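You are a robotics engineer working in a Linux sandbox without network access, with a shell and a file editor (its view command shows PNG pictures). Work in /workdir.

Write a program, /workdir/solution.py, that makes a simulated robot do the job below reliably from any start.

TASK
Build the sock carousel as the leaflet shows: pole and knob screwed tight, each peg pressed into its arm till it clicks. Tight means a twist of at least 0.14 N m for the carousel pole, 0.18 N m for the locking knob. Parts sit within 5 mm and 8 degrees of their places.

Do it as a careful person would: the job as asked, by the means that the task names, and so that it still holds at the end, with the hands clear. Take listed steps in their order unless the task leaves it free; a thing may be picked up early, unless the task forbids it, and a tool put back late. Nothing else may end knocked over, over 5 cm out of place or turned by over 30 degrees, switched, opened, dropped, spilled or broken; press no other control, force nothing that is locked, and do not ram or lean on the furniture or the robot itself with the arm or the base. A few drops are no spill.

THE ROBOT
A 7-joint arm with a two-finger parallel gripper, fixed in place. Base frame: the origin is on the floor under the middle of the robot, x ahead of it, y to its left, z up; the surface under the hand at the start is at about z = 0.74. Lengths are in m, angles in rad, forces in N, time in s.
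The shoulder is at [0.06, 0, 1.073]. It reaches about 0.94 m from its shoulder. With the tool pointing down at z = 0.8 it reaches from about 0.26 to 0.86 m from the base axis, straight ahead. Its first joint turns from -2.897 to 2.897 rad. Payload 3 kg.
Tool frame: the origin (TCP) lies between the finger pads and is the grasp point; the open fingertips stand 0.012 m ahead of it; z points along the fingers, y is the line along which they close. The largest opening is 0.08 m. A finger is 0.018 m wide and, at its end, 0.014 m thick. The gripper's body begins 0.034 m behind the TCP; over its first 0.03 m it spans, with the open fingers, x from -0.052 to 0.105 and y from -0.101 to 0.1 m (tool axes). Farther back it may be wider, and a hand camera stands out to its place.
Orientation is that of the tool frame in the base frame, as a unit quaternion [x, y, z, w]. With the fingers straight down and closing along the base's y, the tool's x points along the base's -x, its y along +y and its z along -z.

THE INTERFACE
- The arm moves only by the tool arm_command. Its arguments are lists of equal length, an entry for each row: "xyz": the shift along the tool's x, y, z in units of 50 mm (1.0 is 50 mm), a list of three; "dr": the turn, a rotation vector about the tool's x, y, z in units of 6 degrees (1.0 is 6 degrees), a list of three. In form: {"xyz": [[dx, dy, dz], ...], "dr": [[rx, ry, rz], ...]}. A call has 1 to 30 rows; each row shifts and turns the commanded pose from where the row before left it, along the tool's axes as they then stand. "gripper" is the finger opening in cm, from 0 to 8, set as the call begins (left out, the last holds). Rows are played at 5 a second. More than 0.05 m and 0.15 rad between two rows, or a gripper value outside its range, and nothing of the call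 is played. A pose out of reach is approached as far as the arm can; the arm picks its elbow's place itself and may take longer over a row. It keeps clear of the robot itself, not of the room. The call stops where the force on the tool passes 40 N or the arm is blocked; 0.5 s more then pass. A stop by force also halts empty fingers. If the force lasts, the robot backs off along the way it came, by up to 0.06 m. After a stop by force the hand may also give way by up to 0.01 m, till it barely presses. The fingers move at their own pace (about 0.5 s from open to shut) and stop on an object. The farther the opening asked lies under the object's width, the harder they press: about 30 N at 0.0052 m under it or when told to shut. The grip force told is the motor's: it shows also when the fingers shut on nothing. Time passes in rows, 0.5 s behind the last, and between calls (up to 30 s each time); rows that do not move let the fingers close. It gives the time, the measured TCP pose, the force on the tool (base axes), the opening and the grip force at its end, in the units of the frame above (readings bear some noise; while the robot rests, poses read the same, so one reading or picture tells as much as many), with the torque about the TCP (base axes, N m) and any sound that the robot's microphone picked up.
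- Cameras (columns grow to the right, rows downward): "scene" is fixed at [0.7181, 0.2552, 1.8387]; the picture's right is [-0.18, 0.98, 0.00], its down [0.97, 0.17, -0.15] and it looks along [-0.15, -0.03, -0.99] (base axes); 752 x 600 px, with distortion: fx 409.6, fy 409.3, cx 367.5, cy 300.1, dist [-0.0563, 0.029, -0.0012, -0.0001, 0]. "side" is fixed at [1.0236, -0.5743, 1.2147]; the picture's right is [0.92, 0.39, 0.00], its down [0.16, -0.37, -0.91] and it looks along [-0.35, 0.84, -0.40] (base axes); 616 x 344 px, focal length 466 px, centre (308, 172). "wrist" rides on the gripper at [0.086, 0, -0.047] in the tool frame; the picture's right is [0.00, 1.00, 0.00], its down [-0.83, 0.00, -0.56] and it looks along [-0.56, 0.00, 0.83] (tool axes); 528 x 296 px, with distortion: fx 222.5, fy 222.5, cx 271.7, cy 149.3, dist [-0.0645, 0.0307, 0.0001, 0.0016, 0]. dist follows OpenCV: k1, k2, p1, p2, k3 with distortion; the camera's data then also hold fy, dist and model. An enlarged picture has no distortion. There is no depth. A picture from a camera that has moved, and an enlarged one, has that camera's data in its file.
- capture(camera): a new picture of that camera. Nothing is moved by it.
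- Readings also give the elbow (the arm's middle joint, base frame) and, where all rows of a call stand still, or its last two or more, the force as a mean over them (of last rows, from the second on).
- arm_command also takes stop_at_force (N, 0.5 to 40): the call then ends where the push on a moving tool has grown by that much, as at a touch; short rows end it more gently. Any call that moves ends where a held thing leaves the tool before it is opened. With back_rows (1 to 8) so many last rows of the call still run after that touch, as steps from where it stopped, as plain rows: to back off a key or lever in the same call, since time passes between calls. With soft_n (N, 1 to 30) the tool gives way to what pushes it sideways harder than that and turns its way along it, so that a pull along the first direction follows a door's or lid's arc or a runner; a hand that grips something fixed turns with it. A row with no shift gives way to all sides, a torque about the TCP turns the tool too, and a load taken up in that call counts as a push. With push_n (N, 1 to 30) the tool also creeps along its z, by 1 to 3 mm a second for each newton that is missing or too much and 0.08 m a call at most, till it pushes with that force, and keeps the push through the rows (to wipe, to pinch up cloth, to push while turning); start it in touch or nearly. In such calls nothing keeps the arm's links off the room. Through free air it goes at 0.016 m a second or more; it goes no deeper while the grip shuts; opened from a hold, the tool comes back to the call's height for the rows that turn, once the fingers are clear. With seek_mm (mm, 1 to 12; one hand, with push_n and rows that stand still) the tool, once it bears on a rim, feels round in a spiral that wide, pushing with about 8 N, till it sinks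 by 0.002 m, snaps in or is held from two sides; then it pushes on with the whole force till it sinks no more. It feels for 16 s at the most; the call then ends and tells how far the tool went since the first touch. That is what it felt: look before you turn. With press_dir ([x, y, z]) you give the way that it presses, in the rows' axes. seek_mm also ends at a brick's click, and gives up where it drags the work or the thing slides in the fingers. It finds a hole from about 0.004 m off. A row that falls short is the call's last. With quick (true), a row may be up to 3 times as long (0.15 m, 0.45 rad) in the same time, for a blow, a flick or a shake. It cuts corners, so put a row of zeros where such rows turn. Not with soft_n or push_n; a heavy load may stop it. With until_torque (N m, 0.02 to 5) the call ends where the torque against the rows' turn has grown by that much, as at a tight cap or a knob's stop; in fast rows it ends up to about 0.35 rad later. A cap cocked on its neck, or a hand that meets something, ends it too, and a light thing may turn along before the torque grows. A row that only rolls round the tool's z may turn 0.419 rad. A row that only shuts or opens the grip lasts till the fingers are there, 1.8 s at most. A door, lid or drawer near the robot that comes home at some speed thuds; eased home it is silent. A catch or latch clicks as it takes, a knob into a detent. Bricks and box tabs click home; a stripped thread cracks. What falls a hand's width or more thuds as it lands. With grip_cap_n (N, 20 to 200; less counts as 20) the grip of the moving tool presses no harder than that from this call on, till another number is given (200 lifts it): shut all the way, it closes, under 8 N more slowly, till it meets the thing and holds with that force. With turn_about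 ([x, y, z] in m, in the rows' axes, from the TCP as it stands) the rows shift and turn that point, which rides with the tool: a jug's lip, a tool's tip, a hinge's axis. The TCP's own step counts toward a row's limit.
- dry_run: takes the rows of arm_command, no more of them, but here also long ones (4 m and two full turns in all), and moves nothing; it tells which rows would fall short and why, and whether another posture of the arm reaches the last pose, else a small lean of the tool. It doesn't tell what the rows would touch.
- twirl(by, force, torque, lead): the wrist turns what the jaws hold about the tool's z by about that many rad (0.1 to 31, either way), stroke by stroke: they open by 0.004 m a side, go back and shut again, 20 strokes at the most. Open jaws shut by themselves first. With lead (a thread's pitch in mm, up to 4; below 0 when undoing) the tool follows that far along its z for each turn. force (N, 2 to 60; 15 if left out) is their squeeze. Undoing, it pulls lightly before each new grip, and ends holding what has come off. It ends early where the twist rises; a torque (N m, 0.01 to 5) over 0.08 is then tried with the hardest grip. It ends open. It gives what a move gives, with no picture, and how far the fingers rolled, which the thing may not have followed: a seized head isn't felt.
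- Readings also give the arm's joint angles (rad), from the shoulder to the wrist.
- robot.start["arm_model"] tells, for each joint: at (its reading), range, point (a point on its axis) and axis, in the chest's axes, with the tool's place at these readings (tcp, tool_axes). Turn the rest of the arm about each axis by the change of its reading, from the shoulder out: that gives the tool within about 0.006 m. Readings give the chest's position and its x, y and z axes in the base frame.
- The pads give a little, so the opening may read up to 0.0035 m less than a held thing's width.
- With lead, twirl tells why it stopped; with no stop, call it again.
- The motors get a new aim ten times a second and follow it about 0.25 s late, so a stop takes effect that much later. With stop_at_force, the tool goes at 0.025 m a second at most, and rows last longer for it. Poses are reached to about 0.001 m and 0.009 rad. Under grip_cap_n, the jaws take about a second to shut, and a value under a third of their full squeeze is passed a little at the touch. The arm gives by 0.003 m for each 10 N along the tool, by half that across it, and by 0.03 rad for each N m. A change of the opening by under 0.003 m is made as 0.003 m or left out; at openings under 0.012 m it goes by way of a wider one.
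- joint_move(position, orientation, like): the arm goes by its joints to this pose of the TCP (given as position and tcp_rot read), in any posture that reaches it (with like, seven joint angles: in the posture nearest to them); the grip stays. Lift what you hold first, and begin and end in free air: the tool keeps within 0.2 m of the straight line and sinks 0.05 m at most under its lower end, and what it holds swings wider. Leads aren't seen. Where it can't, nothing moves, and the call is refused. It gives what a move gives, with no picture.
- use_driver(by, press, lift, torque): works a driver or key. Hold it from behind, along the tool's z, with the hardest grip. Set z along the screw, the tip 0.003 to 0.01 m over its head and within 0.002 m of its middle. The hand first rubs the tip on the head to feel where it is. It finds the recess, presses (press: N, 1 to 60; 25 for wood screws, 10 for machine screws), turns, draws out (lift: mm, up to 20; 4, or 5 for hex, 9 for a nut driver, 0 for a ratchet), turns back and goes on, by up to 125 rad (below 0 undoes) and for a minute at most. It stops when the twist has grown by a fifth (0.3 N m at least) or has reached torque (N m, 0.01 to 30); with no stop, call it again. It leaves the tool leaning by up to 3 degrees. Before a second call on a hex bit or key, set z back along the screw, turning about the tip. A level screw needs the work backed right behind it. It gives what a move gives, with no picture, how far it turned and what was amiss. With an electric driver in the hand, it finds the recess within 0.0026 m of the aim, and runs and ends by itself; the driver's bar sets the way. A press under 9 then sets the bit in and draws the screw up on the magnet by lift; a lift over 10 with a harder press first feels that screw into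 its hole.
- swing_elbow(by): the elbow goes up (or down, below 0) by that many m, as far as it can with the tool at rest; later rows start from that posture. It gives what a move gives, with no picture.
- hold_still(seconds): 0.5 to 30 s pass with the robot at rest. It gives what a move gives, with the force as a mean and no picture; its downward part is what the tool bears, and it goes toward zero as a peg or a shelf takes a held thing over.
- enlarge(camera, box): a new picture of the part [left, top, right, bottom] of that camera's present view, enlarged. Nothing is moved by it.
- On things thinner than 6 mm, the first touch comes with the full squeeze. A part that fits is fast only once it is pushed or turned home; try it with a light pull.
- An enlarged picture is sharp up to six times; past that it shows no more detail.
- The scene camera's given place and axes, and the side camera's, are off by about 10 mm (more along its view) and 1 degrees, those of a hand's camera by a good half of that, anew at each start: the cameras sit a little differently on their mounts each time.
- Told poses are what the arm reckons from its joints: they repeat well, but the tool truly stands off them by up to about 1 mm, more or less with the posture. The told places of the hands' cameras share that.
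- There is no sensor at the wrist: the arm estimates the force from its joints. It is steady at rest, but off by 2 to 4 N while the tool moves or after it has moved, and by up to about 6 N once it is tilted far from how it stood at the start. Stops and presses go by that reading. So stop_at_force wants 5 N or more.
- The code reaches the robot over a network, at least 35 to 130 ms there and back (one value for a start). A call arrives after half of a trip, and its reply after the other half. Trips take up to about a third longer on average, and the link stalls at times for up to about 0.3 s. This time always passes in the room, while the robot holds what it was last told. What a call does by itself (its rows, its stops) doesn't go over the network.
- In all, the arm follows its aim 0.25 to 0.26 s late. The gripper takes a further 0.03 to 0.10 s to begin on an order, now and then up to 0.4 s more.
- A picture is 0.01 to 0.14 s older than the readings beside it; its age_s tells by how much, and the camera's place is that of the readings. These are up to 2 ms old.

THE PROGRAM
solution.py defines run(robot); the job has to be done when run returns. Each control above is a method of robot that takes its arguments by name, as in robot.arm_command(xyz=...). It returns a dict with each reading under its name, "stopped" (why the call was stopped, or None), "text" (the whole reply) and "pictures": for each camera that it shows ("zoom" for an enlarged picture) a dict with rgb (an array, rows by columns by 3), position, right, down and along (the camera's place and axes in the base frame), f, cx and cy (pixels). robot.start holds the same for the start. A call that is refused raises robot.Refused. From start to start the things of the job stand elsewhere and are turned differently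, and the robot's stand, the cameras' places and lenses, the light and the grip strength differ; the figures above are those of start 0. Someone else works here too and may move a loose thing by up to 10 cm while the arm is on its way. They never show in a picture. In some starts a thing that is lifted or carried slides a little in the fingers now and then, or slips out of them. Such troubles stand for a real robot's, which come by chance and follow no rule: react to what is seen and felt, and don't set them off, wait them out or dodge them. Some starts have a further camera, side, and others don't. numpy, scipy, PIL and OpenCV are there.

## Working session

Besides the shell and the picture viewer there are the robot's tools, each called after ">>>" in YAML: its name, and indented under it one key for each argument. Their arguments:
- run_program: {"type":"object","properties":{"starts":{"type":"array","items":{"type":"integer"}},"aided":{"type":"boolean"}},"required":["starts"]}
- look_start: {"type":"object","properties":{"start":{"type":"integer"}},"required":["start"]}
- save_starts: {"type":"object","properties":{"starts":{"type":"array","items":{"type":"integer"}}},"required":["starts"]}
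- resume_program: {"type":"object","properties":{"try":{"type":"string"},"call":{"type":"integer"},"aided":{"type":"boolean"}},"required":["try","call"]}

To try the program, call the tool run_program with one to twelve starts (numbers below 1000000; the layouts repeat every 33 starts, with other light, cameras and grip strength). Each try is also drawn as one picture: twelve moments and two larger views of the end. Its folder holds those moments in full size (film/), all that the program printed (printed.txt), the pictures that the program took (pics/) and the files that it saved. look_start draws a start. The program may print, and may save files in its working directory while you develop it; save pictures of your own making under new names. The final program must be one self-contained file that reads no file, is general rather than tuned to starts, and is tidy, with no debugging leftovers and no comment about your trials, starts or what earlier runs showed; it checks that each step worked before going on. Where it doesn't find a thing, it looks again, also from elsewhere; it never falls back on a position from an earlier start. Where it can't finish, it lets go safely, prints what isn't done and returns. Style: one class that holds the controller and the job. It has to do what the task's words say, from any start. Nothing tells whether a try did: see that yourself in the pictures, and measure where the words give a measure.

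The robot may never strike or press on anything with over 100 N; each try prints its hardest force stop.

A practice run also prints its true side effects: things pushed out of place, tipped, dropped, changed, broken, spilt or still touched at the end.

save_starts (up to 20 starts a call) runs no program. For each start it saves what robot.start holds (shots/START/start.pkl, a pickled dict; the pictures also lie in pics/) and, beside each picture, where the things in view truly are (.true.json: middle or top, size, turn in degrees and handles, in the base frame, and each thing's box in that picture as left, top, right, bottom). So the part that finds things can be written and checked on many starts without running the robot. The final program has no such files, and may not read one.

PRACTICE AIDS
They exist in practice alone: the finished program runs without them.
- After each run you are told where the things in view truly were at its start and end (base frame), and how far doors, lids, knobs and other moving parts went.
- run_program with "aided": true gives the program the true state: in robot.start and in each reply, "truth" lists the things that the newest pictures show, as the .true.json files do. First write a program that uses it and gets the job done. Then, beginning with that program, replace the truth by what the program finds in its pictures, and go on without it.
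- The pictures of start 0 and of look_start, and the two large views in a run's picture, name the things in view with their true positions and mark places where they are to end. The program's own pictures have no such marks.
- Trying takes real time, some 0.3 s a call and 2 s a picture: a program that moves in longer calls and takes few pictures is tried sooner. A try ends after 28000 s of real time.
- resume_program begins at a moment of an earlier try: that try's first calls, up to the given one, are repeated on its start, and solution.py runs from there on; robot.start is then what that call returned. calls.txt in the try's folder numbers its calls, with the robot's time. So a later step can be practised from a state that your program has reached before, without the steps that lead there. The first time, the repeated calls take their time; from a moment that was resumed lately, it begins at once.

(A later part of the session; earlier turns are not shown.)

```bash
cd /workdir && ls && wc -l src/* && cat mk.sh x/full.py x/dev.py d.sh ed.py
```

```text
d.sh
data
dims.py
dset.py
ed.py
lib.py
lv.py
mk.sh
mont.py
ortho.py
pics
rect.py
runs
shots
show.py
showlog.py
solution.py
src
start0
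summ.py
t.py
t2.py
v
x
   19 src/00_head.py
   77 src/10_geom.py
   67 src/20_kin.py
  112 src/30_shapes.py
  199 src/40_vision.py
  156 src/45_spot.py
   78 src/47_hand.py
  227 src/50_robot.py
  242 src/55_see.py
  188 src/60_plan.py
  318 src/70_job.py
    4 src/90_run.py
 1687 total
#!/bin/bash
cd /workdir; cat src/[0-8]*.py x/dev.py "$@" > solution.py
def run(robot):
    c=Dev(robot)
    try: c.build()
    finally:
        c.save();print('t',c.reply['time_s'],'cpu %.0f'%time.process_time(),c.errors[:6])


# ---- development wrapper (not part of the final program)
import pickle,time,copy
np.set_printoptions(precision=4,suppress=True,linewidth=170)
_dbg=open('debug.txt','w')
def dbg(*a): print(*a,file=_dbg,flush=True)
class Dev(CarouselBuilder):
    def __init__(self,robot):
        self.log=[];self.errors=[];self.quiet=False;self.calls=0;self.truth=robot.start.get('truth')
        super().__init__(robot)
    def note(self,r):
        super().note(r)
        if r.get('truth'): self.truth=r['truth']
        known=('time_s','position','tcp_rot','wrist_','opening','grasp_force','joint','elbow','chest','mean force','stops so far')
        extra=[l[:110] for l in r['text'].split('\n') if l and not l.startswith(known)]
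        self.calls+=1;dbg('   .%d'%self.calls,r['time_s'],np.round(np.array(r['position'])*1e3,1),'F',r['wrist_force'],'Mz',r['wrist_torque'][2],'o',r['opening'],'q',np.round(self.joints,1).tolist(),*extra)
        return r
    def look(self,target,half):
        v=super().look(target,half);v.n=len(self.log);v.fits=[]
        self.log.append(dict(view=v,error=self.camera_error,tool=self.tool,truth=self.truth,things=[(t.kind,t.pose) for t in self.things]));dbg('look',v.n);return v
    def fit(self,things,views,*a,**k):
        r=super().fit(things,views,*a,**k);T=r.motion@things[0].pose
        if not self.quiet: dbg('  fit',things[0].kind,[v.n for v in views],'match',np.round(r.matches,2),'n',r.count,np.round(r.values[:3]*1e3,1),np.round(r.values[3:]/DEG,1),'at',np.round(T[:3,3]*1e3,1),'tilt %.1f'%(np.arccos(min(1,T[2,2]))/DEG))
        if not self.quiet: views[-1].fits+=[(t.kind,inverse(self.camera(views[-1]))@r.motion@t.pose,r.match) for t in things]
        return r
    def discover(self,view,*a):
        self.quiet=True;t=super().discover(view,*a);self.quiet=False
        if t: dbg('  found',t.kind,np.round(self.middle(t)*1e3,1),'tilt %.0f merit %.2f'%(np.arccos(min(1,t.pose[2,2]))/DEG,t.merit));view.fits.append((t.kind,inverse(self.camera(view))@t.pose,t.merit))
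        return t
    def plan(self,kind):
        p=super().plan(kind);T=p.path[0]
        dbg('  plan',kind,np.round(self.middle(p.thing)*1e3),'c%.1f slant %.0f lean %.0f w%.0f o%.0f'%(p.cost,np.arccos(-T[2,2])/DEG,np.arcsin(T[2,1])/DEG,p.width/MM,p.opening/MM),'rough' if p.rough else '','stage' if p.socket.base is None else '',len(p.path),'in_hand',np.round(p.in_hand[:3,3]*1e3,1));return p
    def calibrate(self,foot):
        super().calibrate(foot);dbg('  cal',np.round(self.camera_error[:3,3]*1e3,1),np.round(turn_between(np.eye(4),self.camera_error)/DEG,2),foot.pose[:3,3])
    def save(self):
        for e in self.log: e['view']=copy.copy(e['view']);e['view'].smooth=None
        pickle.dump(self.log,open('log.pkl','wb'))
def _trace(name):
    f=getattr(Dev,name)
    def g(self,*a,**k):
        dbg('>',name,*[x.kind if hasattr(x,'kind') else x for x in a if isinstance(x,(str,int,float)) or hasattr(x,'kind')]);t=time.process_time()
        try: return f(self,*a,**k)
        except Exception as e:
            if not hasattr(e,'told'): e.told=1;dbg('!',name,repr(e)[:200]);self.errors.append('%s@%d: %s'%(name,self.reply['time_s'],str(e)[:60]))
            raise
        finally:
            if time.process_time()-t>3: dbg('<',name,'cpu %.1f'%(time.process_time()-t))
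    setattr(Dev,name,g)
for _n in 'travel jump view_from observe survey calibrate pick put_down attach insert release check_seated screw_pole tighten_pole twirl screw_knob press_peg locate_carousel plan shove peek'.split():
    if hasattr(Dev,_n): _trace(_n)
#!/bin/bash
# d.sh RUN FROM_PATTERN N [all]
f=/workdir/runs/$1/debug.txt
if [ -z "$4" ]; then awk -v p="$2" '$0~p{f=1} f' $f | grep -v "^   \.\|^> travel\|^> observe\|^> plan\|^< " | sed -e 's/  */ /g' | cut -c1-150 | head -$3
else awk -v p="$2" '$0~p{f=1} f' $f | grep -v "^> travel\|^> observe\|^> plan\|^< " | sed -e 's/  */ /g; s/, / /g; s/stops so far.*at 40 N//; s/the force on the tool changed.*/touch/' | cut -c1-170 | head -$3; fi
import glob
def rep(old,new):
    hits=[f for f in sorted(glob.glob('/workdir/src/*.py'))+['/workdir/x/dev.py'] if old in open(f).read()]
    assert len(hits)==1 and open(hits[0]).read().count(old)==1,(hits,old[:80])
    s=open(hits[0]).read();open(hits[0],'w').write(s.replace(old,new))
def fun(name,new):
    """replace a whole function or method"""
    import re
    for f in sorted(glob.glob('/workdir/src/*.py')):
        s=open(f).read();m=re.search(r'^( *)def %s\('%name,s,re.M)
        if not m: continue
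        lines=s[m.start():].split('\n');n=1;ind=len(m.group(1))
        while n<len(lines) and (not lines[n].strip() or len(lines[n])-len(lines[n].lstrip())>ind): n+=1
        while not lines[n-1].strip(): n-=1
        open(f,'w').write(s[:m.start()]+'\n'.join(([new.strip('\n')] if new else [])+lines[n+(0 if new else 1):]));return
    raise KeyError(name)
```

```bash
cd /workdir && cat src/00_head.py src/10_geom.py src/20_kin.py src/30_shapes.py
```

```text
"""Builds the sock carousel: pole, hub, five arms, knob, five pegs.

Parts are found by their colours and measured by fitting their shapes to the edges in the pictures.
Grasps are chosen by a search that checks reach and clearance; every step is checked before the next.
"""
import itertools
from types import SimpleNamespace as Record

import cv2
import numpy as np
from scipy.spatial import ConvexHull, cKDTree
from scipy.spatial.transform import Rotation

MM = 0.001
DEG = np.pi / 180
X, Y, Z = np.eye(3)
TABLE = 0.74
TRAY_FLOOR = TABLE + 4 * MM


# ---------------------------------------------------------------- poses

def pose(position=(0, 0, 0), rotation=None):
    T = np.eye(4)
    T[:3, 3] = position
    if rotation is not None:
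        T[:3, :3] = rotation
    return T


def inverse(T):
    return pose(-T[:3, :3].T @ T[:3, 3], T[:3, :3].T)


def apply(T, points):
    return np.asarray(points) @ T[:3, :3].T + T[:3, 3]


def turn(rotation_vector):
    return Rotation.from_rotvec(rotation_vector).as_matrix()


def turn_between(A, B):
    """The rotation vector that takes pose A's axes to pose B's, in A's axes."""
    return Rotation.from_matrix(A[:3, :3].T @ B[:3, :3]).as_rotvec()


def about_z(angle):
    angle = np.asarray(angle, float)
    R = np.zeros(angle.shape + (3, 3))
    R[..., 0, 0] = R[..., 1, 1] = np.cos(angle)
    R[..., 1, 0] = np.sin(angle)
    R[..., 0, 1] = -R[..., 1, 0]
    R[..., 2, 2] = 1
    return R


def unit(vector):
    vector = np.asarray(vector, float)
    return vector / np.maximum(np.linalg.norm(vector, axis=-1, keepdims=True), 1e-12)


def heading(angle):
    return np.array([np.cos(angle), np.sin(angle), 0.0])


def bearing(vector):
    return np.arctan2(vector[1], vector[0])


def wrapped(angle, period=2 * np.pi):
    return (angle + period / 2) % period - period / 2


def angle_between(a, b):
    return np.arccos(np.clip(unit(a) @ unit(b), -1, 1))


def least_turn(a, b):
    """The smallest rotation that takes direction a to direction b."""
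    return turn(unit(np.cross(a, b)) * angle_between(a, b))


def shifted(T, shift):
    return pose(T[:3, 3] + shift, T[:3, :3])


def nudged(T, step):
    """T moved by step: a shift and a turn, both in T's own axes."""
    return T @ pose(step[:3], turn(step[3:6]))


def facing_down(azimuth, pitch=0.0, roll=0.0):
    """Tool axes with x towards azimuth; a positive pitch swings the fingers that way."""
    return about_z(azimuth) @ np.diag([1.0, -1.0, -1.0]) @ turn(pitch * Y) @ turn(roll * X)


# ---------------------------------------------------------------- the arm's kinematics

SHOULDER = np.array([0.06, 0.0, 1.073])
LINKS = [(0, 0, 0), (0, 0, -90), (0, 0.316, 90), (0.0825, 0, 90), (-0.0825, 0.384, -90), (0, 0, 90), (0.088, 0.207, 90)]
TWISTS = [turn(twist * DEG * X) for _, _, twist in LINKS]
JOINT_LOW = np.array([-2.862, -1.728, -2.862, 0.105, -2.862, -0.576, -3.648])
JOINT_HIGH = np.array([2.862, 1.728, 2.862, 3.037, 2.862, 3.124, 2.077])


def link_frames(joints):
    """Origin and axes of each link, the last being the tool's, for one or many postures."""
    angles = np.asarray(joints) * (1, 1, 1, -1, 1, -1, 1) + (0, 0, 0, 0, 0, np.pi, np.pi)
    p, R, frames = SHOULDER, np.eye(3), []
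    for k, (a, d, _) in enumerate(LINKS):
        p = p + R[..., 0] * a
        R = R @ TWISTS[k] @ about_z(angles[..., k])
        p = p + R[..., 2] * d
        frames.append((p, R))
    return frames


def postures(tools, count=48):
    """Elbow-up joint angles for each tool pose, over a sweep of the last joint; NaN where there are none."""
    R, p = tools[:, None, :3, :3], tools[:, None, :3, 3]
    q7 = np.linspace(JOINT_LOW[6], JOINT_HIGH[6], count)
    R6 = R @ about_z(-q7 - np.pi) @ TWISTS[6].T
    back = np.einsum('...ji,...j->...i', R6, SHOULDER - (p - 0.207 * R[..., 2] - 0.088 * R6[..., 0]))
    upper, fore = np.hypot(0.316, 0.0825), np.hypot(0.384, 0.0825)
    solutions = []
    with np.errstate(invalid='ignore'):
        q4 = np.arccos(((back ** 2).sum(-1) - upper ** 2 - fore ** 2) / (2 * upper * fore))
        q4 = q4 + np.arctan2(0.0825, 0.316) + np.arctan2(0.0825, 0.384)
        R34 = TWISTS[3] @ about_z(-q4)
        in_forearm = np.array([-0.0825, 0, -0.316]) @ R34 - (-0.0825, 0.384, 0)
        swing = np.arcsin(in_forearm[..., 1] / np.hypot(back[..., 0], back[..., 1]))
        for bend in (swing, np.pi - swing):
            bend = bend - np.arctan2(back[..., 1], back[..., 0])
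            R56 = TWISTS[5] @ about_z(bend)
            v = np.einsum('...ij,...j->...i', R56, back) * np.sign(in_forearm[..., :1])
            q5 = np.arctan2(-v[..., 1], v[..., 0])
            R3 = R6 @ np.swapaxes(R34 @ TWISTS[4] @ about_z(q5) @ R56, -1, -2)
            for s in (1, -1):
                solutions.append(np.stack([
                    np.arctan2(s * R3[..., 1, 2], s * R3[..., 0, 2]), s * np.arccos(np.clip(R3[..., 2, 2], -1, 1)),
                    np.arctan2(s * R3[..., 2, 1], -s * R3[..., 2, 0]), q4, q5,
                    wrapped(np.pi - bend - 1.3) + 1.3, q7 + 0 * q4], -1))
    return np.concatenate(solutions, 1)


def strain(joints):
    """How awkward postures are: near a stop or full stretch, or with the elbow swung out. Infinite if unfit."""
    room = np.minimum(joints - JOINT_LOW, JOINT_HIGH - joints)
    swing = joints[..., 2] * np.minimum(1, 0.4 + np.abs(joints[..., 1]))
    cost = (swing ** 2 + 0.15 * joints[..., 4] ** 2 + 30 * (np.maximum(0.3 - room, 0) ** 2).sum(-1)
            + 12 * np.maximum(0.9 - joints[..., 3], 0) ** 2 + 3 * np.minimum(joints[..., 1] + 0.3, 0) ** 2)
    fit = (room.min(-1) > 0.04) & (np.abs(joints[..., [2, 4]]) < (1.5, 1.9)).all(-1) & (joints[..., 3] > 0.55)
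    return np.where(fit, cost, np.inf)


def best_postures(tools, count=96):
    """The easiest posture for each tool pose, and its strain."""
    options = postures(np.asarray(tools).reshape(-1, 4, 4), count)
    cost = strain(options)
    pick = np.arange(len(cost)), cost.argmin(1)
    return options[pick], cost[pick]


# ---------------------------------------------------------------- shapes (given in mm, kept in m)

def circle(radius, z, centre=(0, 0), count=40):
    a = np.arange(count) * 2 * np.pi / count
    return np.stack([centre[0] + radius * np.cos(a), centre[1] + radius * np.sin(a), np.full(count, z)], 1)


def lathe(*profile, centre=(0, 0), count=40):
    return np.vstack([circle(radius, z, centre, count) for radius, z in profile])


def block(x, y, z):
    return np.array(list(itertools.product(x, y, z)), float)


def rim(points, closed=True):
    """Sharp edges round a face that looks up, the face lying to the left of their way."""
    points = np.array(points, float)
    edges = np.stack([points, np.roll(points, -1, 0)], 1)
    return edges if closed else edges[:-1]


def make_shape(colour, solids, rims=(), outlined=True, spacing=3.0, floor=-np.inf):
    """A body as a union of convex solids, with a cloud of points on its surface above floor."""
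    pieces, cloud = [], []
    for points in solids:
        hull = ConvexHull(points * MM)
        faces = np.unique(hull.equations.round(6), axis=0)
        corners = hull.points[hull.vertices]
        middle = corners.mean(0)
        pieces.append(Record(corners=corners, faces=faces, middle=middle,
                             radius=np.linalg.norm(corners - middle, axis=1).max()))
        for a, b, c in hull.points[hull.simplices]:
            n = int(max(np.linalg.norm(e) for e in (a - b, b - c, c - a)) / (0.7 * spacing * MM)) + 1
            i, j = np.triu_indices(n + 1)
            cloud.append(a + np.outer(i / n, b - a) + np.outer(1 - j / n, c - a))
    cloud = np.vstack(cloud)
    cloud = cloud[cloud[:, 2] > floor * MM]
    cloud = cloud[np.unique(np.floor(cloud / (spacing * MM)), axis=0, return_index=True)[1]]
    return Record(colour=colour, pieces=pieces, cloud=cloud, outlined=outlined,
                  corners=np.vstack([piece.corners for piece in pieces]),
                  rims=np.vstack(rims) * MM if len(rims) else np.zeros((0, 2, 3)))


def hub_shape():
    top = []
    slot = [(31.78, -3.76), (25.1, -3.76), (25.1, -7.25), (14.6, -7.25), (14.6, 7.25), (25.1, 7.25), (25.1, 3.76)]
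    arc = [(32 * np.cos(a), 32 * np.sin(a)) for a in np.linspace(6.75, 65.25, 13)[:-1] * DEG]
    for k in range(5):
        top += [about_z(k * 72 * DEG) @ (x, y, 27) for x, y in slot + arc]
    return make_shape('blue', [lathe((32, 0), (32, 27)), lathe((12, 27), (12, 39), (11, 40))],
                      [rim(top), rim(circle(6.22, 40)[::-1]), rim(circle(11.05, 40))], outlined=False)


def arm_shape():
    """The arm's origin lies on the hub's axis, level with the arm's underside."""
    ring = circle(13.6, 10, (RING_RADIUS / MM, 0))
    web = np.vstack([block((24.7, 49.5), (-3.5, 3.5), (0, 22)), block((125,), (-3.5, 3.5), (0, 10))])
    side = [(24.7, 6.9, 22), (24.7, 3.5, 22), (49.5, 3.5, 22), (124, 3.5, 10.2)]
    top = side[::-1] + [(15, 6.9, 22), (15, -6.9, 22)] + [(x, -y, z) for x, y, z in side]
    return make_shape('white', [block((15, 24.7), (-6.9, 6.9), (0, 22)), web, np.vstack([ring, ring * (1, 1, 0)])],
                      [rim(top, False), rim(np.roll(ring, -22, 0)[:37], False),
                       rim(circle(8, 10, (RING_RADIUS / MM, 0))[::-1])], outlined=False)


def tray_shape(half_width, with_rack):
    x, y = half_width, 150
    solids = [block((-x, x), (-y, y), (0, 4))]
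    for side in (1, -1):
        solids += [block((side * x, side * (x - 3)), (-y, y), (4, 12)), block((-x, x), (side * y, side * (y - 3)), (4, 12))]
    if not with_rack:
        return make_shape('green', solids, floor=4.5)
    near, far = RACK_LINE - 11.8, RACK_LINE + 11.8
    solids += [block((-117, 117), (near, far), (47.5, 54)), lathe((4, 4), (4, 14), centre=(70, 105), count=8)]
    solids += [block((side * 117, side * 113.4), (near, far), (4, 47.5)) for side in (1, -1)]
    rims = [rim([(-117, near, 54), (117, near, 54), (117, far, 54), (-117, far, 54)])]
    rims += [rim(circle(8, 54, (x, RACK_LINE), 16)[::-1]) for x in RACK_HOLES]
    return make_shape('green', solids, rims, floor=4.5)


def leaflet_shape():
    face = np.vstack([block((-210, 210), (-96.5, -93), (0,)), block((-210, 210), (39, 42.5), (265,))])
    return make_shape('white', [face], spacing=8)


def finger_solids(opening, side):
    """One finger in the tool's axes, for an opening in mm."""
    tip = block((-8.8, 8.8), (0, 14), (-6, 12))
    pad = block((-8.8, 8.8), (0, 9), (-16, -6))
    shank = np.vstack([block((-10.5, 10.5), (7, 15), (-6,)), block((-10.5, 10.5), (13, 26.5), (-24, -35))])
    return [(points + (0, opening / 2, 0)) * (1, side, 1) for points in (tip, pad, shank)]


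RING_RADIUS = 137.4 * MM
RACK_LINE, RACK_HOLES = -104.8, (-100, -50, 0, 50, 100)
SHAPES = {
    'arm tray': tray_shape(110, False),
    'peg tray': tray_shape(124.6, True),
    'leaflet': leaflet_shape(),
    'foot': make_shape('white', [lathe((80, 0), (80, 10), (78, 12), (20, 20), count=90), lathe((19, 20), (14.1, 30)),
                                 lathe((4, 30), (4, 41), (3, 42))], [rim(circle(14.1, 30)), rim(circle(3, 42))], spacing=5),
    'pole': make_shape('white', [lathe((13, 0), (13, 16), (11, 19)), lathe((11, 19), (11, 111)),
                                 lathe((11, 111), (16, 117), (16, 121.3)), lathe((6, 121.3), (6, 161.3)),
                                 lathe((4, 161.3), (4, 171), (3, 172))]),
    'hub': hub_shape(),
    'arm': arm_shape(),
    'knob': make_shape('pink', [lathe((30.3, 0), (30.3, 2.3), (19, 6)), lathe((19, 6), (19, 25.5), (17.2, 28), (9, 31), (1, 32))]),
    'peg': make_shape('pink', [lathe((11, 46.5), (11, 55.8), (10.3, 57), (6, 59.4), (1, 60)), lathe((7.6, 35.5), (7.6, 46.5)),
                               np.vstack([block((-5.8, 5.8), (-4, 4), (10.6, 35.5)), block((-3.6, 3.6), (-4, 4), (0,))])]),
}
```

```bash
cd /workdir && ./mk.sh x/full.py && cat src/40_vision.py src/45_spot.py src/47_hand.py
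```

```text
# ---------------------------------------------------------------- pictures

def make_view(picture):
    """A picture as a pinhole view, with the pose that the robot tells for its camera."""
    rgb = np.ascontiguousarray(picture['rgb'])
    f, cx, cy = picture['f'], picture['cx'] - 0.5, picture['cy'] - 0.5
    if picture.get('dist') is not None:
        K = np.array([[f, 0, cx], [0, picture.get('fy', f), cy], [0, 0, 1]])
        rgb = cv2.undistort(rgb, K, np.array(picture['dist'], float), None, np.array([[f, 0, cx], [0, f, cy], [0, 0, 1]]))
    u, _, vt = np.linalg.svd(np.array([picture['right'], picture['down'], picture['along']]).T)
    return Record(rgb=rgb, smooth=cv2.GaussianBlur(rgb.astype(np.float32), (0, 0), 0.8), f=f, centre=np.array([cx, cy]),
                  size=np.array(rgb.shape[1::-1]), told=pose(picture['position'], u @ vt))


def pixels(view, points):
    """Where points, given in the camera's axes, show in the picture."""
    return view.f * points[..., :2] / np.maximum(points[..., 2:], 1e-3) + view.centre


def rays(view, where):
    """The directions, in the camera's axes, in which pixels look."""
    xy = (np.asarray(where, float) - view.centre) / view.f
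    return np.concatenate([xy, np.ones(xy.shape[:-1] + (1,))], -1)


def sample(image, where):
    where = where.astype(np.float32)
    return cv2.remap(image, where[..., 0], where[..., 1], cv2.INTER_LINEAR, borderMode=cv2.BORDER_REPLICATE)


def tint(rgb, colour):
    """How strongly colours lean towards pink, blue or green, whatever their brightness."""
    r, g, b = np.moveaxis(np.asarray(rgb, np.float32), -1, 0)
    lean = {'pink': r - g, 'blue': b - r, 'green': g - (r + b) / 2}[colour]
    return lean / (r + g + b + 30)


def first_hit(shape, T, directions):
    """How far along each ray from the origin the shape at pose T is met (infinite for a miss)."""
    eye = inverse(T)[:3, 3]
    directions = directions @ T[:3, :3]
    units = unit(directions)
    nearest = np.full(len(directions), np.inf)
    for piece in shape.pieces:
        near = np.linalg.norm(np.cross(units, piece.middle - eye), axis=1) < piece.radius
        if near.any():
            height = piece.faces[:, :3] @ eye + piece.faces[:, 3]
            rate = directions[near] @ piece.faces[:, :3].T
            t = -height / np.where(np.abs(rate) < 1e-12, 1e-12, rate)
            enter = np.where(rate < 0, t, -np.inf).max(1)
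            leave = np.where(rate >= 0, t, np.inf).min(1)
            nearest[near] = np.minimum(nearest[near], np.where((enter < leave) & (leave > 0), enter, np.inf))
    return nearest


def spread_along(edges, view, T, step):
    """Points every step pixels along edges, with the picture's normals to the right of their way."""
    ends = pixels(view, apply(T, edges))
    way = ends[:, 1] - ends[:, 0]
    lengths = np.minimum(np.linalg.norm(way, axis=1), 3000) + 1e-9
    total = np.cumsum(lengths)
    at = np.arange(step / 2, total[-1], step)
    k = np.searchsorted(total, at)
    part = 1 - (total[k] - at) / lengths[k]
    return edges[k, 0] + part[:, None] * (edges[k, 1] - edges[k, 0]), unit(way[k]) @ np.array([[0, 1], [-1, 0]])


def expected_edges(shape, T, view, others=(), step=5):
    """Points of the shape (at T in the camera's axes) where the picture should show an edge."""
    points, normals, sharp = [np.zeros((0, 3))], [np.zeros((0, 2))], [np.zeros(0, bool)]
    face_on = inverse(T)[2, 3] > shape.corners[:, 2].max() and len(shape.rims)
    if face_on:
        p, n = spread_along(shape.rims, view, T, step)
        free = first_hit(shape, T, apply(T, p)) > 0.985
        points, normals, sharp = [p[free]], [n[free]], [np.ones(free.sum(), bool)]
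    if shape.outlined or not face_on:
        for piece in shape.pieces:
            flat = pixels(view, apply(T, piece.corners)).astype(np.float32)
            loop = piece.corners[cv2.convexHull(flat, clockwise=True, returnPoints=False)[:, 0]]
            p, n = spread_along(rim(loop), view, T, step)
            free = np.isinf(first_hit(shape, T, rays(view, pixels(view, apply(T, p)) + 2 * n)))
            points, normals, sharp = points + [p[free]], normals + [n[free]], sharp + [np.zeros(free.sum(), bool)]
    points, normals, sharp = np.vstack(points), np.vstack(normals), np.concatenate(sharp)
    seen = apply(T, points)
    where = pixels(view, seen)
    keep = np.all((where > 4) & (where < view.size - 5), axis=1) & (seen[:, 2] > 0.02)
    for other, at in others:
        for offset in (-3, 3):
            if keep.any():
                depth = first_hit(other, at, rays(view, where[keep] + offset * normals[keep]))
                alike = other.colour == shape.colour == 'pink'
                keep[keep] = np.isinf(depth) if alike else depth > seen[keep, 2] - 2 * MM
    return points[keep], normals[keep], sharp[keep]


def edge_profiles(view, where, normals, sharp, colour, reach):
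    """How much the picture looks like the expected edge at each pixel's step along the normals."""
    steps = np.arange(-reach - 3, reach + 4)
    line = where[:, None] + steps[None, :, None] * normals[:, None]
    along = 1.2 * normals[:, None, ::-1] * (1, -1)
    colours = sum(sample(view.smooth, line + k * along) for k in (-1, 0, 1)) / 3
    light = colours.mean(-1)
    slope = np.linalg.norm(colours[:, 4:-2] - colours[:, 2:-4], axis=-1)
    wide = np.linalg.norm(colours[:, 6:] - colours[:, :-6], axis=-1)
    strength = np.maximum(slope - 0.3 * wide, 0) / (light[:, 3:-3] + 40)
    strength = strength / (strength + 0.04)
    darker = np.clip(0.3 + 8 * (light[:, :-6] - light[:, 6:]) / (light[:, 3:-3] + 40), 0, 1)
    if colour == 'white':
        gate = np.where(sharp[:, None], np.maximum(darker, 0.4), 1.0)
    elif colour == 'black':
        gate = 1 - darker
    else:
        lean = tint(colours, colour)
        paler = np.clip((lean[:, :-6] - lean[:, 6:]) / 0.08, 0, 1)
        gate = np.where(sharp[:, None], np.maximum(darker, paler), paler)
    inside = np.all((line[:, 3:-3] > 1) & (line[:, 3:-3] < view.size - 2), axis=-1)
    return strength * gate * inside, slope


def nearest_edges(strength, slope, expected, width):
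    """For each profile the offset of the best edge near the expected offset, and its strength."""
    reach = strength.shape[1] // 2
    peak = (slope[:, 1:-1] >= slope[:, :-2]) & (slope[:, 1:-1] > slope[:, 2:])
    offsets = np.arange(-reach + 1, reach)
    score = strength[:, 1:-1] * peak * np.exp(-0.5 * ((offsets - expected[:, None]) / width) ** 2)
    k = score.argmax(1) + 1
    rows = np.arange(len(k))
    a, b, c = slope[rows, k - 1], slope[rows, k], slope[rows, k + 1]
    fine = np.clip(0.5 * (a - c) / np.minimum(a - 2 * b + c, -1e-6), -0.5, 0.5)
    return k - reach + fine, np.where(score.max(1) > 0.02, strength[rows, k], 0)


def align(sightings, place, sigma, reach, start=None):
    """Finds the parameters at which shapes best fit the edges in their views.

    sightings: (shape, view, things that may hide it) each; place(parameters): each shape's pose in its
    camera's axes; sigma: how far each parameter may be from zero; reach: how far edges are sought, in m.
    """
    sigma = np.asarray(sigma, float)
    x = np.zeros(len(sigma)) if start is None else start / sigma
    chance = np.random.default_rng(0)
    result = Record(values=x * sigma, match=0.0, matches=np.zeros(len(sightings)), count=0, error=sigma)
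    for level, span in enumerate((reach, reach / 3, 0, 0)):
        poses = place(x * sigma)
        varied = [place((x + 0.01 * e) * sigma) for e in np.eye(len(x))]
        sets = []
        for k, (shape, view, others) in enumerate(sightings):
            points, normals, sharp = expected_edges(shape, poses[k], view, others)
            if len(points):
                seen = apply(poses[k], points)
                where = pixels(view, seen)
                scale = view.f / np.median(seen[:, 2])
                steps = int(np.clip(span * scale, 0, 120)) + 5
                J = np.stack([((pixels(view, apply(v[k], points)) - where) * normals).sum(1) / 0.01 for v in varied], 1)
                strength, slope = edge_profiles(view, where, normals, sharp, shape.colour, steps)
                sets.append(Record(k=k, J=J, strength=strength, slope=slope, steps=steps,
                                   slack=np.hypot(0.7, 0.12 * MM * scale)))
        if not sets:
            return result
        dx = vote(sets, x, chance) if span else np.zeros(len(x))
        for width in (3, 2, 1.5, 1.5):
            H, g = np.eye(len(x)), -x
            for s in sets:
                offset, s.found = nearest_edges(s.strength, s.slope, s.J @ dx, 1.5 * width * s.slack)
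                s.miss = (offset - s.J @ dx) / s.slack
                weight = 0.2 * s.found / (1 + (s.miss / width) ** 2) ** 2 / s.slack ** 2
                H, g = H + s.J.T @ (weight[:, None] * s.J), g + s.J.T @ (weight * offset)
            dx = np.linalg.solve(H, g)
        x = x + dx
    good = [(np.abs(s.miss) < 2) & (s.found > 0.25) for s in sets]
    for s, hits in zip(sets, good):
        result.matches[s.k] = hits.mean()
    result.values, result.error = x * sigma, np.sqrt(np.diag(np.linalg.inv(H))) * sigma
    result.match, result.count = np.concatenate(good).mean(), sum(map(len, good))
    return result


def vote(sets, x, chance):
    """The step in the parameters that lays the most points on edges, by a narrowing random search."""
    every = max(1, sum(len(s.J) for s in sets) // 300)
    stiffness = np.eye(len(x)) + sum((s.J / s.steps).T @ (s.J / s.steps) for s in sets) * 5 / sum(len(s.J) for s in sets)
    scatter = np.linalg.cholesky(np.linalg.inv(stiffness)).T
    best = np.zeros((1, len(x)))
    for size in (1.0, 0.5, 0.25, 0.12, 0.06):
        trials = np.vstack([best, best[chance.integers(len(best), size=500)]
                            + size * chance.normal(size=(500, len(x))) @ scatter])
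        score, count = np.zeros(len(trials)), 0
        for s in sets:
            blur = max(1, int(0.12 * size * s.steps))
            strength = cv2.dilate(s.strength[::every].astype(np.float32), np.ones((1, 2 * blur - 1), np.uint8))
            strength = cv2.blur(strength, (2 * blur + 1, 1))
            at = np.rint(s.J[::every] @ trials.T).astype(int) + s.steps
            inside = (at >= 0) & (at <= 2 * s.steps)
            score += (np.take_along_axis(strength, np.clip(at, 0, 2 * s.steps), 1) * inside).sum(0)
            count += len(strength)
        best = trials[np.argsort(0.004 * ((x + trials) ** 2).sum(1) - score / count)[:12]]
    return best[0]



# ---------------------------------------------------------------- finding things

def ramp(values, low, high):
    return np.clip((values - low) / (high - low), 0, 1)


def evidence(view, kind, scale):
    """Two maps: how much each pixel looks like that kind of thing (0 to 1), and a tone in which it stands out.

    scale is in pixels a metre.
    """
    def morph(image, operation, width):
        size = int(width * scale) // 2 * 2 + 3
        padded = cv2.copyMakeBorder(image, size, size, size, size, cv2.BORDER_REPLICATE)
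        return cv2.morphologyEx(padded, operation, np.ones((size, size), np.uint8))[size:-size, size:-size]

    r, g, b = np.moveaxis(view.smooth, -1, 0)
    total, palest, colour = r + g + b + 30, view.smooth.min(-1), SHAPES[kind].colour
    if colour == 'pink':
        sign = ramp((r - g) / total, 0.09, 0.18) * ramp((b - g) / total, -0.04, 0)
    elif colour == 'blue':
        sign = ramp((b - r) / total, 0.1, 0.2) * ramp((b - g) / total, 0.02, 0.07)
    elif colour == 'green':
        sign = morph(ramp((g - np.maximum(r, b)) / total, 0.04, 0.09), cv2.MORPH_CLOSE, 0.07)
    else:
        grey, light = ramp(palest / (view.smooth.max(-1) + 1), 0.62, 0.76), np.log(r + palest + 40)
        if kind == 'leaflet':
            grey, light = morph(grey, cv2.MORPH_CLOSE, 0.03), morph(light, cv2.MORPH_CLOSE, 0.03)
        ground = morph(light, cv2.MORPH_OPEN, {'leaflet': 0.45, 'foot': 0.19}.get(kind, 0.04))
        return np.stack([grey * ramp(light - ground, 0.08, 0.2), 5 * light], -1)
    return np.stack([sign, sign], -1)


def make_stance(kind, tilt):
    """A way of resting on the ground, with probe points inside the thing and in pairs across its outline."""
    shape, chance = SHAPES[kind], np.random.default_rng(0)
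    rotation = turn(np.array(tilt) * DEG)
    inner = []
    for piece in shape.pieces[:1] if shape.colour == 'green' else shape.pieces:
        points = chance.uniform(piece.corners.min(0), piece.corners.max(0), (200000 if kind == 'leaflet' else 4000, 3))
        inner.append(points[(points @ piece.faces[:, :3].T + piece.faces[:, 3]).max(1) < -1.2 * MM])
    inner = np.vstack(inner)
    step = max(4 * MM, np.ptp(inner, axis=0).max() / 28)
    inner = inner[np.unique(np.floor(inner / step), axis=0, return_index=True)[1]]
    middle = np.append((inner @ rotation.T).mean(0)[:2], (shape.corners @ rotation.T)[:, 2].min())
    rest = pose(-middle, rotation)
    inner = apply(rest, inner)
    edge = inner[chance.integers(len(inner), size=8000)]
    outward = step * unit(chance.normal(size=(8000, 3)) * (1, 1, 0))
    free = cKDTree(inner[:, :2]).query((edge + 1.6 * outward)[:, :2])[0] > 1.2 * step
    edge, outward = edge[free][:60], outward[free][:60]
    is_round = np.ptp(np.linalg.norm(edge[:, :2], axis=1)) < 15 * MM
    yaws = np.arange(-120, -15, 6) if kind == 'leaflet' else np.arange(0, 360, 360 if is_round else 10)
    return Record(rest=rest, step=step, inner=chance.permutation(inner)[:80], yaws=yaws * DEG,
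                  pairs=np.vstack([edge - 0.3 * outward, edge + 1.6 * outward]))


def depth_map(view, bodies):
    """How far the nearest of the bodies (shapes posed in the camera's axes) is at each pixel."""
    width, height = view.size
    directions = rays(view, np.stack(np.meshgrid(np.arange(0, width, 2), np.arange(0, height, 2)), -1).reshape(-1, 2))
    depth = np.full(len(directions), 9.0)
    for shape, T in bodies:
        depth = np.minimum(depth, first_hit(shape, T, directions))
    depth = cv2.resize(depth.reshape((height + 1) // 2, -1), (int(width), int(height)), interpolation=cv2.INTER_NEAREST)
    return cv2.erode(depth, np.ones((3, 3), np.uint8))


def probe(view, maps, depth, points):
    """The maps' values at points (in the camera's axes), and which of them can be seen at all."""
    where = np.rint(pixels(view, points)).astype(int)
    inside = np.all((where >= 0) & (where < view.size), axis=-1)
    column, row = np.moveaxis(np.clip(where, 0, view.size - 1), -1, 0)
    return maps[row, column], inside & (points[..., 2] < depth[row, column] + 8 * MM)


def likeness(view, camera, maps, depth, stance, places):
    """How well a stance explains the evidence at places (x, y, z, yaw), from 0 to 1."""
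    def mean(values, seen):
        return (values * seen).sum(1) / (0.75 * seen.sum(1) + 0.25 * seen.shape[1])

    into = inverse(camera)
    axes = (into[:3, :3] @ about_z(places[:, 3])).transpose(0, 2, 1).astype(np.float32)
    points = np.vstack([stance.inner, stance.pairs]).astype(np.float32) @ axes
    found, seen = probe(view, maps, depth, points + apply(into, places[:, :3])[:, None].astype(np.float32))
    count = len(stance.inner)
    (inside, outside), visible = np.split(found[:, count:, 1], 2, axis=1), np.logical_and(*np.split(seen[:, count:], 2, axis=1))
    return np.sqrt(mean(found[:, :count, 0], seen[:, :count]) * mean(ramp(inside - outside, 0.15, 0.7), visible))


def on_level(view, camera, where, level, ground):
    """The points on the ground under those that show at these pixels and lie at that level."""
    ways = rays(view, where) @ camera[:3, :3].T
    ways = ways[ways[:, 2] < -0.2]
    points = camera[:3, 3] + ways * ((level - camera[2, 3]) / ways[:, 2:])
    points[:, 2] = ground(points)
    return points[np.isfinite(points[:, 2])]


def spot(view, camera, maps, depth, stance, ground, count=5):
    """The likeliest poses of a thing in one stance, with their scores; ground gives the height under points."""
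    rows, columns = np.nonzero(((maps[..., 0] > 0.5) & (depth > 0))[::2, ::2])
    seeds = on_level(view, camera, np.stack([columns, rows], 1) * 2, TRAY_FLOOR + stance.inner[:, 2].mean(), ground)
    seeds = seeds[np.unique(np.rint(seeds[:, :2] / (1.5 * stance.step)), axis=0, return_index=True)[1]]
    if not len(seeds):
        return []
    chance = np.random.default_rng(0)
    places = np.vstack([np.column_stack([seeds, bearing(seeds.T) + yaw]) for yaw in stance.yaws])
    scores = np.concatenate([likeness(view, camera, maps, depth, stance, places[k:k + 2000]) for k in range(0, len(places), 2000)])
    found = []
    for _ in range(count):
        best = places[scores.argmax()]
        near = np.linalg.norm(places[:, :2] - best[:2], axis=1) < 5 * stance.step
        scores[near & (np.abs(wrapped(places[:, 3] - best[3])) < 35 * DEG)] = -1
        for size in (2, 1, 0.5):
            trials = best + size * chance.normal(size=(150, 4)) * (stance.step, stance.step, 0, 4 * DEG)
            trials[0] = best
            trials[:, 2] = ground(trials[:, :3])
            trials = trials[np.isfinite(trials[:, 2])]
            trial_scores = likeness(view, camera, maps, depth, stance, trials)
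            best = trials[trial_scores.argmax()]
        found.append((trial_scores.max(), pose(best[:3], about_z(best[3])) @ stance.rest))
    return found


def spot_standing_pole(view, camera, depth, ground, count=3):
    """Like spot, but by the outline alone: a standing pole is dim but for its collar."""
    rows, columns = np.nonzero(depth[::2, ::2] > 0)
    seeds = on_level(view, camera, np.stack([columns, rows], 1) * 2, TRAY_FLOOR + 0.12, ground)
    sides = [(0, side * radius, z) for side in (1, -1) for radius, z in [(11, z) for z in range(20, 100, 12)] + [(6, 140), (6, 155)]]
    outline = np.vstack([circle(16, 121, count=16)[2:-1], sides]) * MM
    outward = 2 * MM * unit(outline * (1, 1, 0))
    into, scores = inverse(camera), [np.zeros(0)]
    for part in np.array_split(seeds, len(seeds) // 4000 + 1):
        axes = (into[:3, :3] @ about_z(bearing((part - camera[:3, 3]).T))).transpose(0, 2, 1)
        (inside, seen), (outside, _) = [probe(view, view.smooth, depth, points @ axes + apply(into, part)[:, None])
                                        for points in (outline - outward, outline + outward)]
        step = (inside - outside) / (inside.mean(-1, keepdims=True) + 30)
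        collar, shaft = ramp(step[:, :13].mean(-1), 0.02, 0.12), ramp(np.linalg.norm(step[:, 13:], axis=-1), 0.04, 0.15)
        scores.append(np.sqrt((collar * seen[:, :13]).mean(1) * (shaft * seen[:, 13:]).mean(1)))
    scores, found = np.concatenate(scores), []
    for _ in range(min(count, len(seeds))):
        found.append((scores.max(), pose(seeds[scores.argmax()])))
        scores[np.linalg.norm(seeds - found[-1][1][:3, 3], axis=1) < 0.02] = 0
    return found


TILTS = {'arm tray': [(0, 0, 0)], 'peg tray': [(0, 0, 0)], 'leaflet': [(0, 0, 0)], 'foot': [(0, 0, 0)],
         'pole': [(0, 88.4, 0)], 'hub': [(0, 0, 0)], 'arm': [(0, 0, 0)], 'knob': [(0, 0, 0)], 'peg': [(0, 82, 0)]}
STANCES = {kind: [make_stance(kind, tilt) for tilt in tilts] for kind, tilts in TILTS.items()}
# What it takes to believe in a thing: its likeness, the share of its edges found, their sum, the share of it in sight.
PROOF = {'arm tray': (0.6, 0.6, 1.45, 0.75), 'peg tray': (0.6, 0.6, 1.45, 0.75), 'leaflet': (0.6, 0.7, 1.5, 0.6),
         'foot': (0.88, 0.7, 1.65, 0.75), 'pole': (0.75, 0.78, 1.65, 0.6), 'hub': (0.5, 0.4, 1.2, 0.5),
         'arm': (0.6, 0.6, 1.45, 0.6), 'knob': (0.5, 0.5, 1.25, 0.4), 'peg': (0.45, 0.5, 1.2, 0.15)}


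# ---------------------------------------------------------------- the hand and its grasps

# Boxes (x, x, y, y, z, z in mm) in the tool's axes, mirrored in y. Those of the palm carry a small margin.
PALM = np.reshape([(-25, 25, 0, 104, -50, -33.2), (-34, 34, 0, 104, -104, -48), (-54, 0, 0, 20, -88, -38),
                   (0, 108, 0, 26, -104, -33.2), (-50, 50, 0, 50, -240, -104)], (-1, 3, 2)) * MM
FINGER = np.reshape([(-8.8, 8.8, 0, 14, -6, 12), (-10.5, 10.5, 0, 20, -15, -6), (-10.5, 10.5, 0, 26.5, -34, -15)], (-1, 3, 2)) * MM
RELEASE, RETREAT = 10 * MM, 45 * MM
# Where parts are gripped: the point and the width in mm, and a cost.
SITES = {
    'pole': [((0, 0, 152), 12, 0), ((0, 0, 95), 22, 0.2), ((0, 0, 80), 22, 0.1), ((0, 0, 62), 22, 0.1),
             ((0, 0, 45), 22, 0.4), ((0, 0, 28), 22, 0.8), ((0, 0, 137), 12, 0.6)],
    'hub': [((0, 0, 35), 24, 0), ((0, 0, 17), 64, 0.8)],
    'arm': [((50, 0, 14), 7, 0), ((70, 0, 11), 7, 0.7), ((95, 0, 9), 7, 1.2)],
    'knob': [((0, 0, 19), 38, 0)],
    'peg': [((0, 0, 52), 22, 0), ((0, 0, 37), 15.2, 1.0), ((0, 0, 24), 11, 1.2), ((0, 0, 10), 9, 1.6)],
}


def hand_distance(points, opening, cap):
    """How near points, given in the tool's axes, come to the hand: below zero inside it, and cap at most."""
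    points, gap = np.column_stack([points[:, 0], np.abs(points[:, 1]), points[:, 2]]), cap
    for boxes in (*PALM[:, None], FINGER + [[0], [opening / 2], [0]]):
        (x0, y0, z0), (x1, y1, z1) = boxes[..., 0].min(0) - cap, boxes[..., 1].max(0) + cap
        near = points[(points[:, 2] > z0) & (points[:, 2] < z1) & (points[:, 1] < y1) & (points[:, 0] > x0) & (points[:, 0] < x1), None]
        if len(near):
            beyond = np.maximum(boxes[..., 0] - near, near - boxes[..., 1])
            gap = min(gap, (np.linalg.norm(np.maximum(beyond, 0), axis=2) + np.minimum(beyond.max(2), 0)).min())
    return gap


def hand_corners(opening):
    corners = np.vstack([block(*box) for box in (*PALM, *FINGER + [[0], [opening / 2], [0]])])
    return np.vstack([corners, corners * (1, -1, 1)])


def make_grasps(kind, T):
    """Tool poses that close on a part at pose T, with the part's width, its pose once gripped, and a cost.

    A lying peg may also be taken askew or end to end. Such a rough grasp only serves to move it.
    """
    lying = abs(T[2, 2]) < 0.9
    along = T[:3, 2] if lying and kind != 'arm' else T[:3, 0]
    skews = range(0, 360, 180 if kind == 'arm' or lying and kind == 'pole' else 15)
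    slants = np.arange(-67.5, 68, 7.5) if lying else np.arange(-90, 91, 15)
    cloud, rows = apply(T, SHAPES[kind].cloud), []
    for (site, width, cost), skew in itertools.product(SITES[kind], skews):
        point, width, azimuth, gripped = apply(T, np.array(site) * MM), width * MM, bearing(along) + skew * DEG, T
        askew = wrapped(skew, 180) if lying else 0
        if askew:
            across = (cloud - point) @ about_z(azimuth)
            span = across[np.abs(across[:, 0]) < 10 * MM, 1]
            point, width, cost = point + (span.max() + span.min()) / 2 * heading(azimuth + np.pi / 2), np.ptp(span), cost / 2 + 1 + abs(askew) / 90
            if abs(askew) < 55:
                gripped = pose(point, about_z(askew * DEG)) @ pose(-apply(T, np.array(site) * MM)) @ T
        cost += 8 * np.linalg.norm((point - cloud.mean(0))[:2])
        for lean in (0, -6, 6, -12, 12) if kind == 'arm' else (0, -12, 12) if lying else (0,):
            leaning = turn(lean * DEG * heading(azimuth))
            axes = leaning @ facing_down(azimuth) @ turn(np.outer(slants * DEG, Y))
            if kind == 'arm':
                gripped = pose(point, leaning) @ pose(-point) @ T
            rows += [(pose(point - back * MM * R[:, 2], R), width, gripped, bool(askew), cost + 0.004 * back ** 2 + 0.05 * abs(lean) * (kind == 'arm'))
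                     for R in axes for back in (0, 3, 6, 8.5, 10)]
    return Record(**dict(zip(('tools', 'widths', 'gripped', 'rough', 'costs'), map(np.array, zip(*rows)))))


def awkwardness(tools):
    """A cost for tool poses that slant or whose jaws are not level. Infinite if unfit or plainly out of reach."""
    slant, lean = np.arccos(np.clip(-tools[:, 2, 2], -1, 1)), np.abs(tools[:, 2, 1])
    wrist = tools[:, :3, 3] - 0.207 * tools[:, :3, 2] - SHOULDER
    along = (wrist * tools[:, :3, 2]).sum(1)
    stretch = np.hypot(along, np.linalg.norm(wrist - along[:, None] * tools[:, :3, 2], axis=1) - 0.088)
    return np.where((slant < 95 * DEG) & (lean < 0.35) & (stretch < 0.72), 0.5 * slant ** 2 + 8 * lean ** 2, np.inf)


def tightness(gap):
    return 0.15 * max(0, 5 - gap / MM)
```

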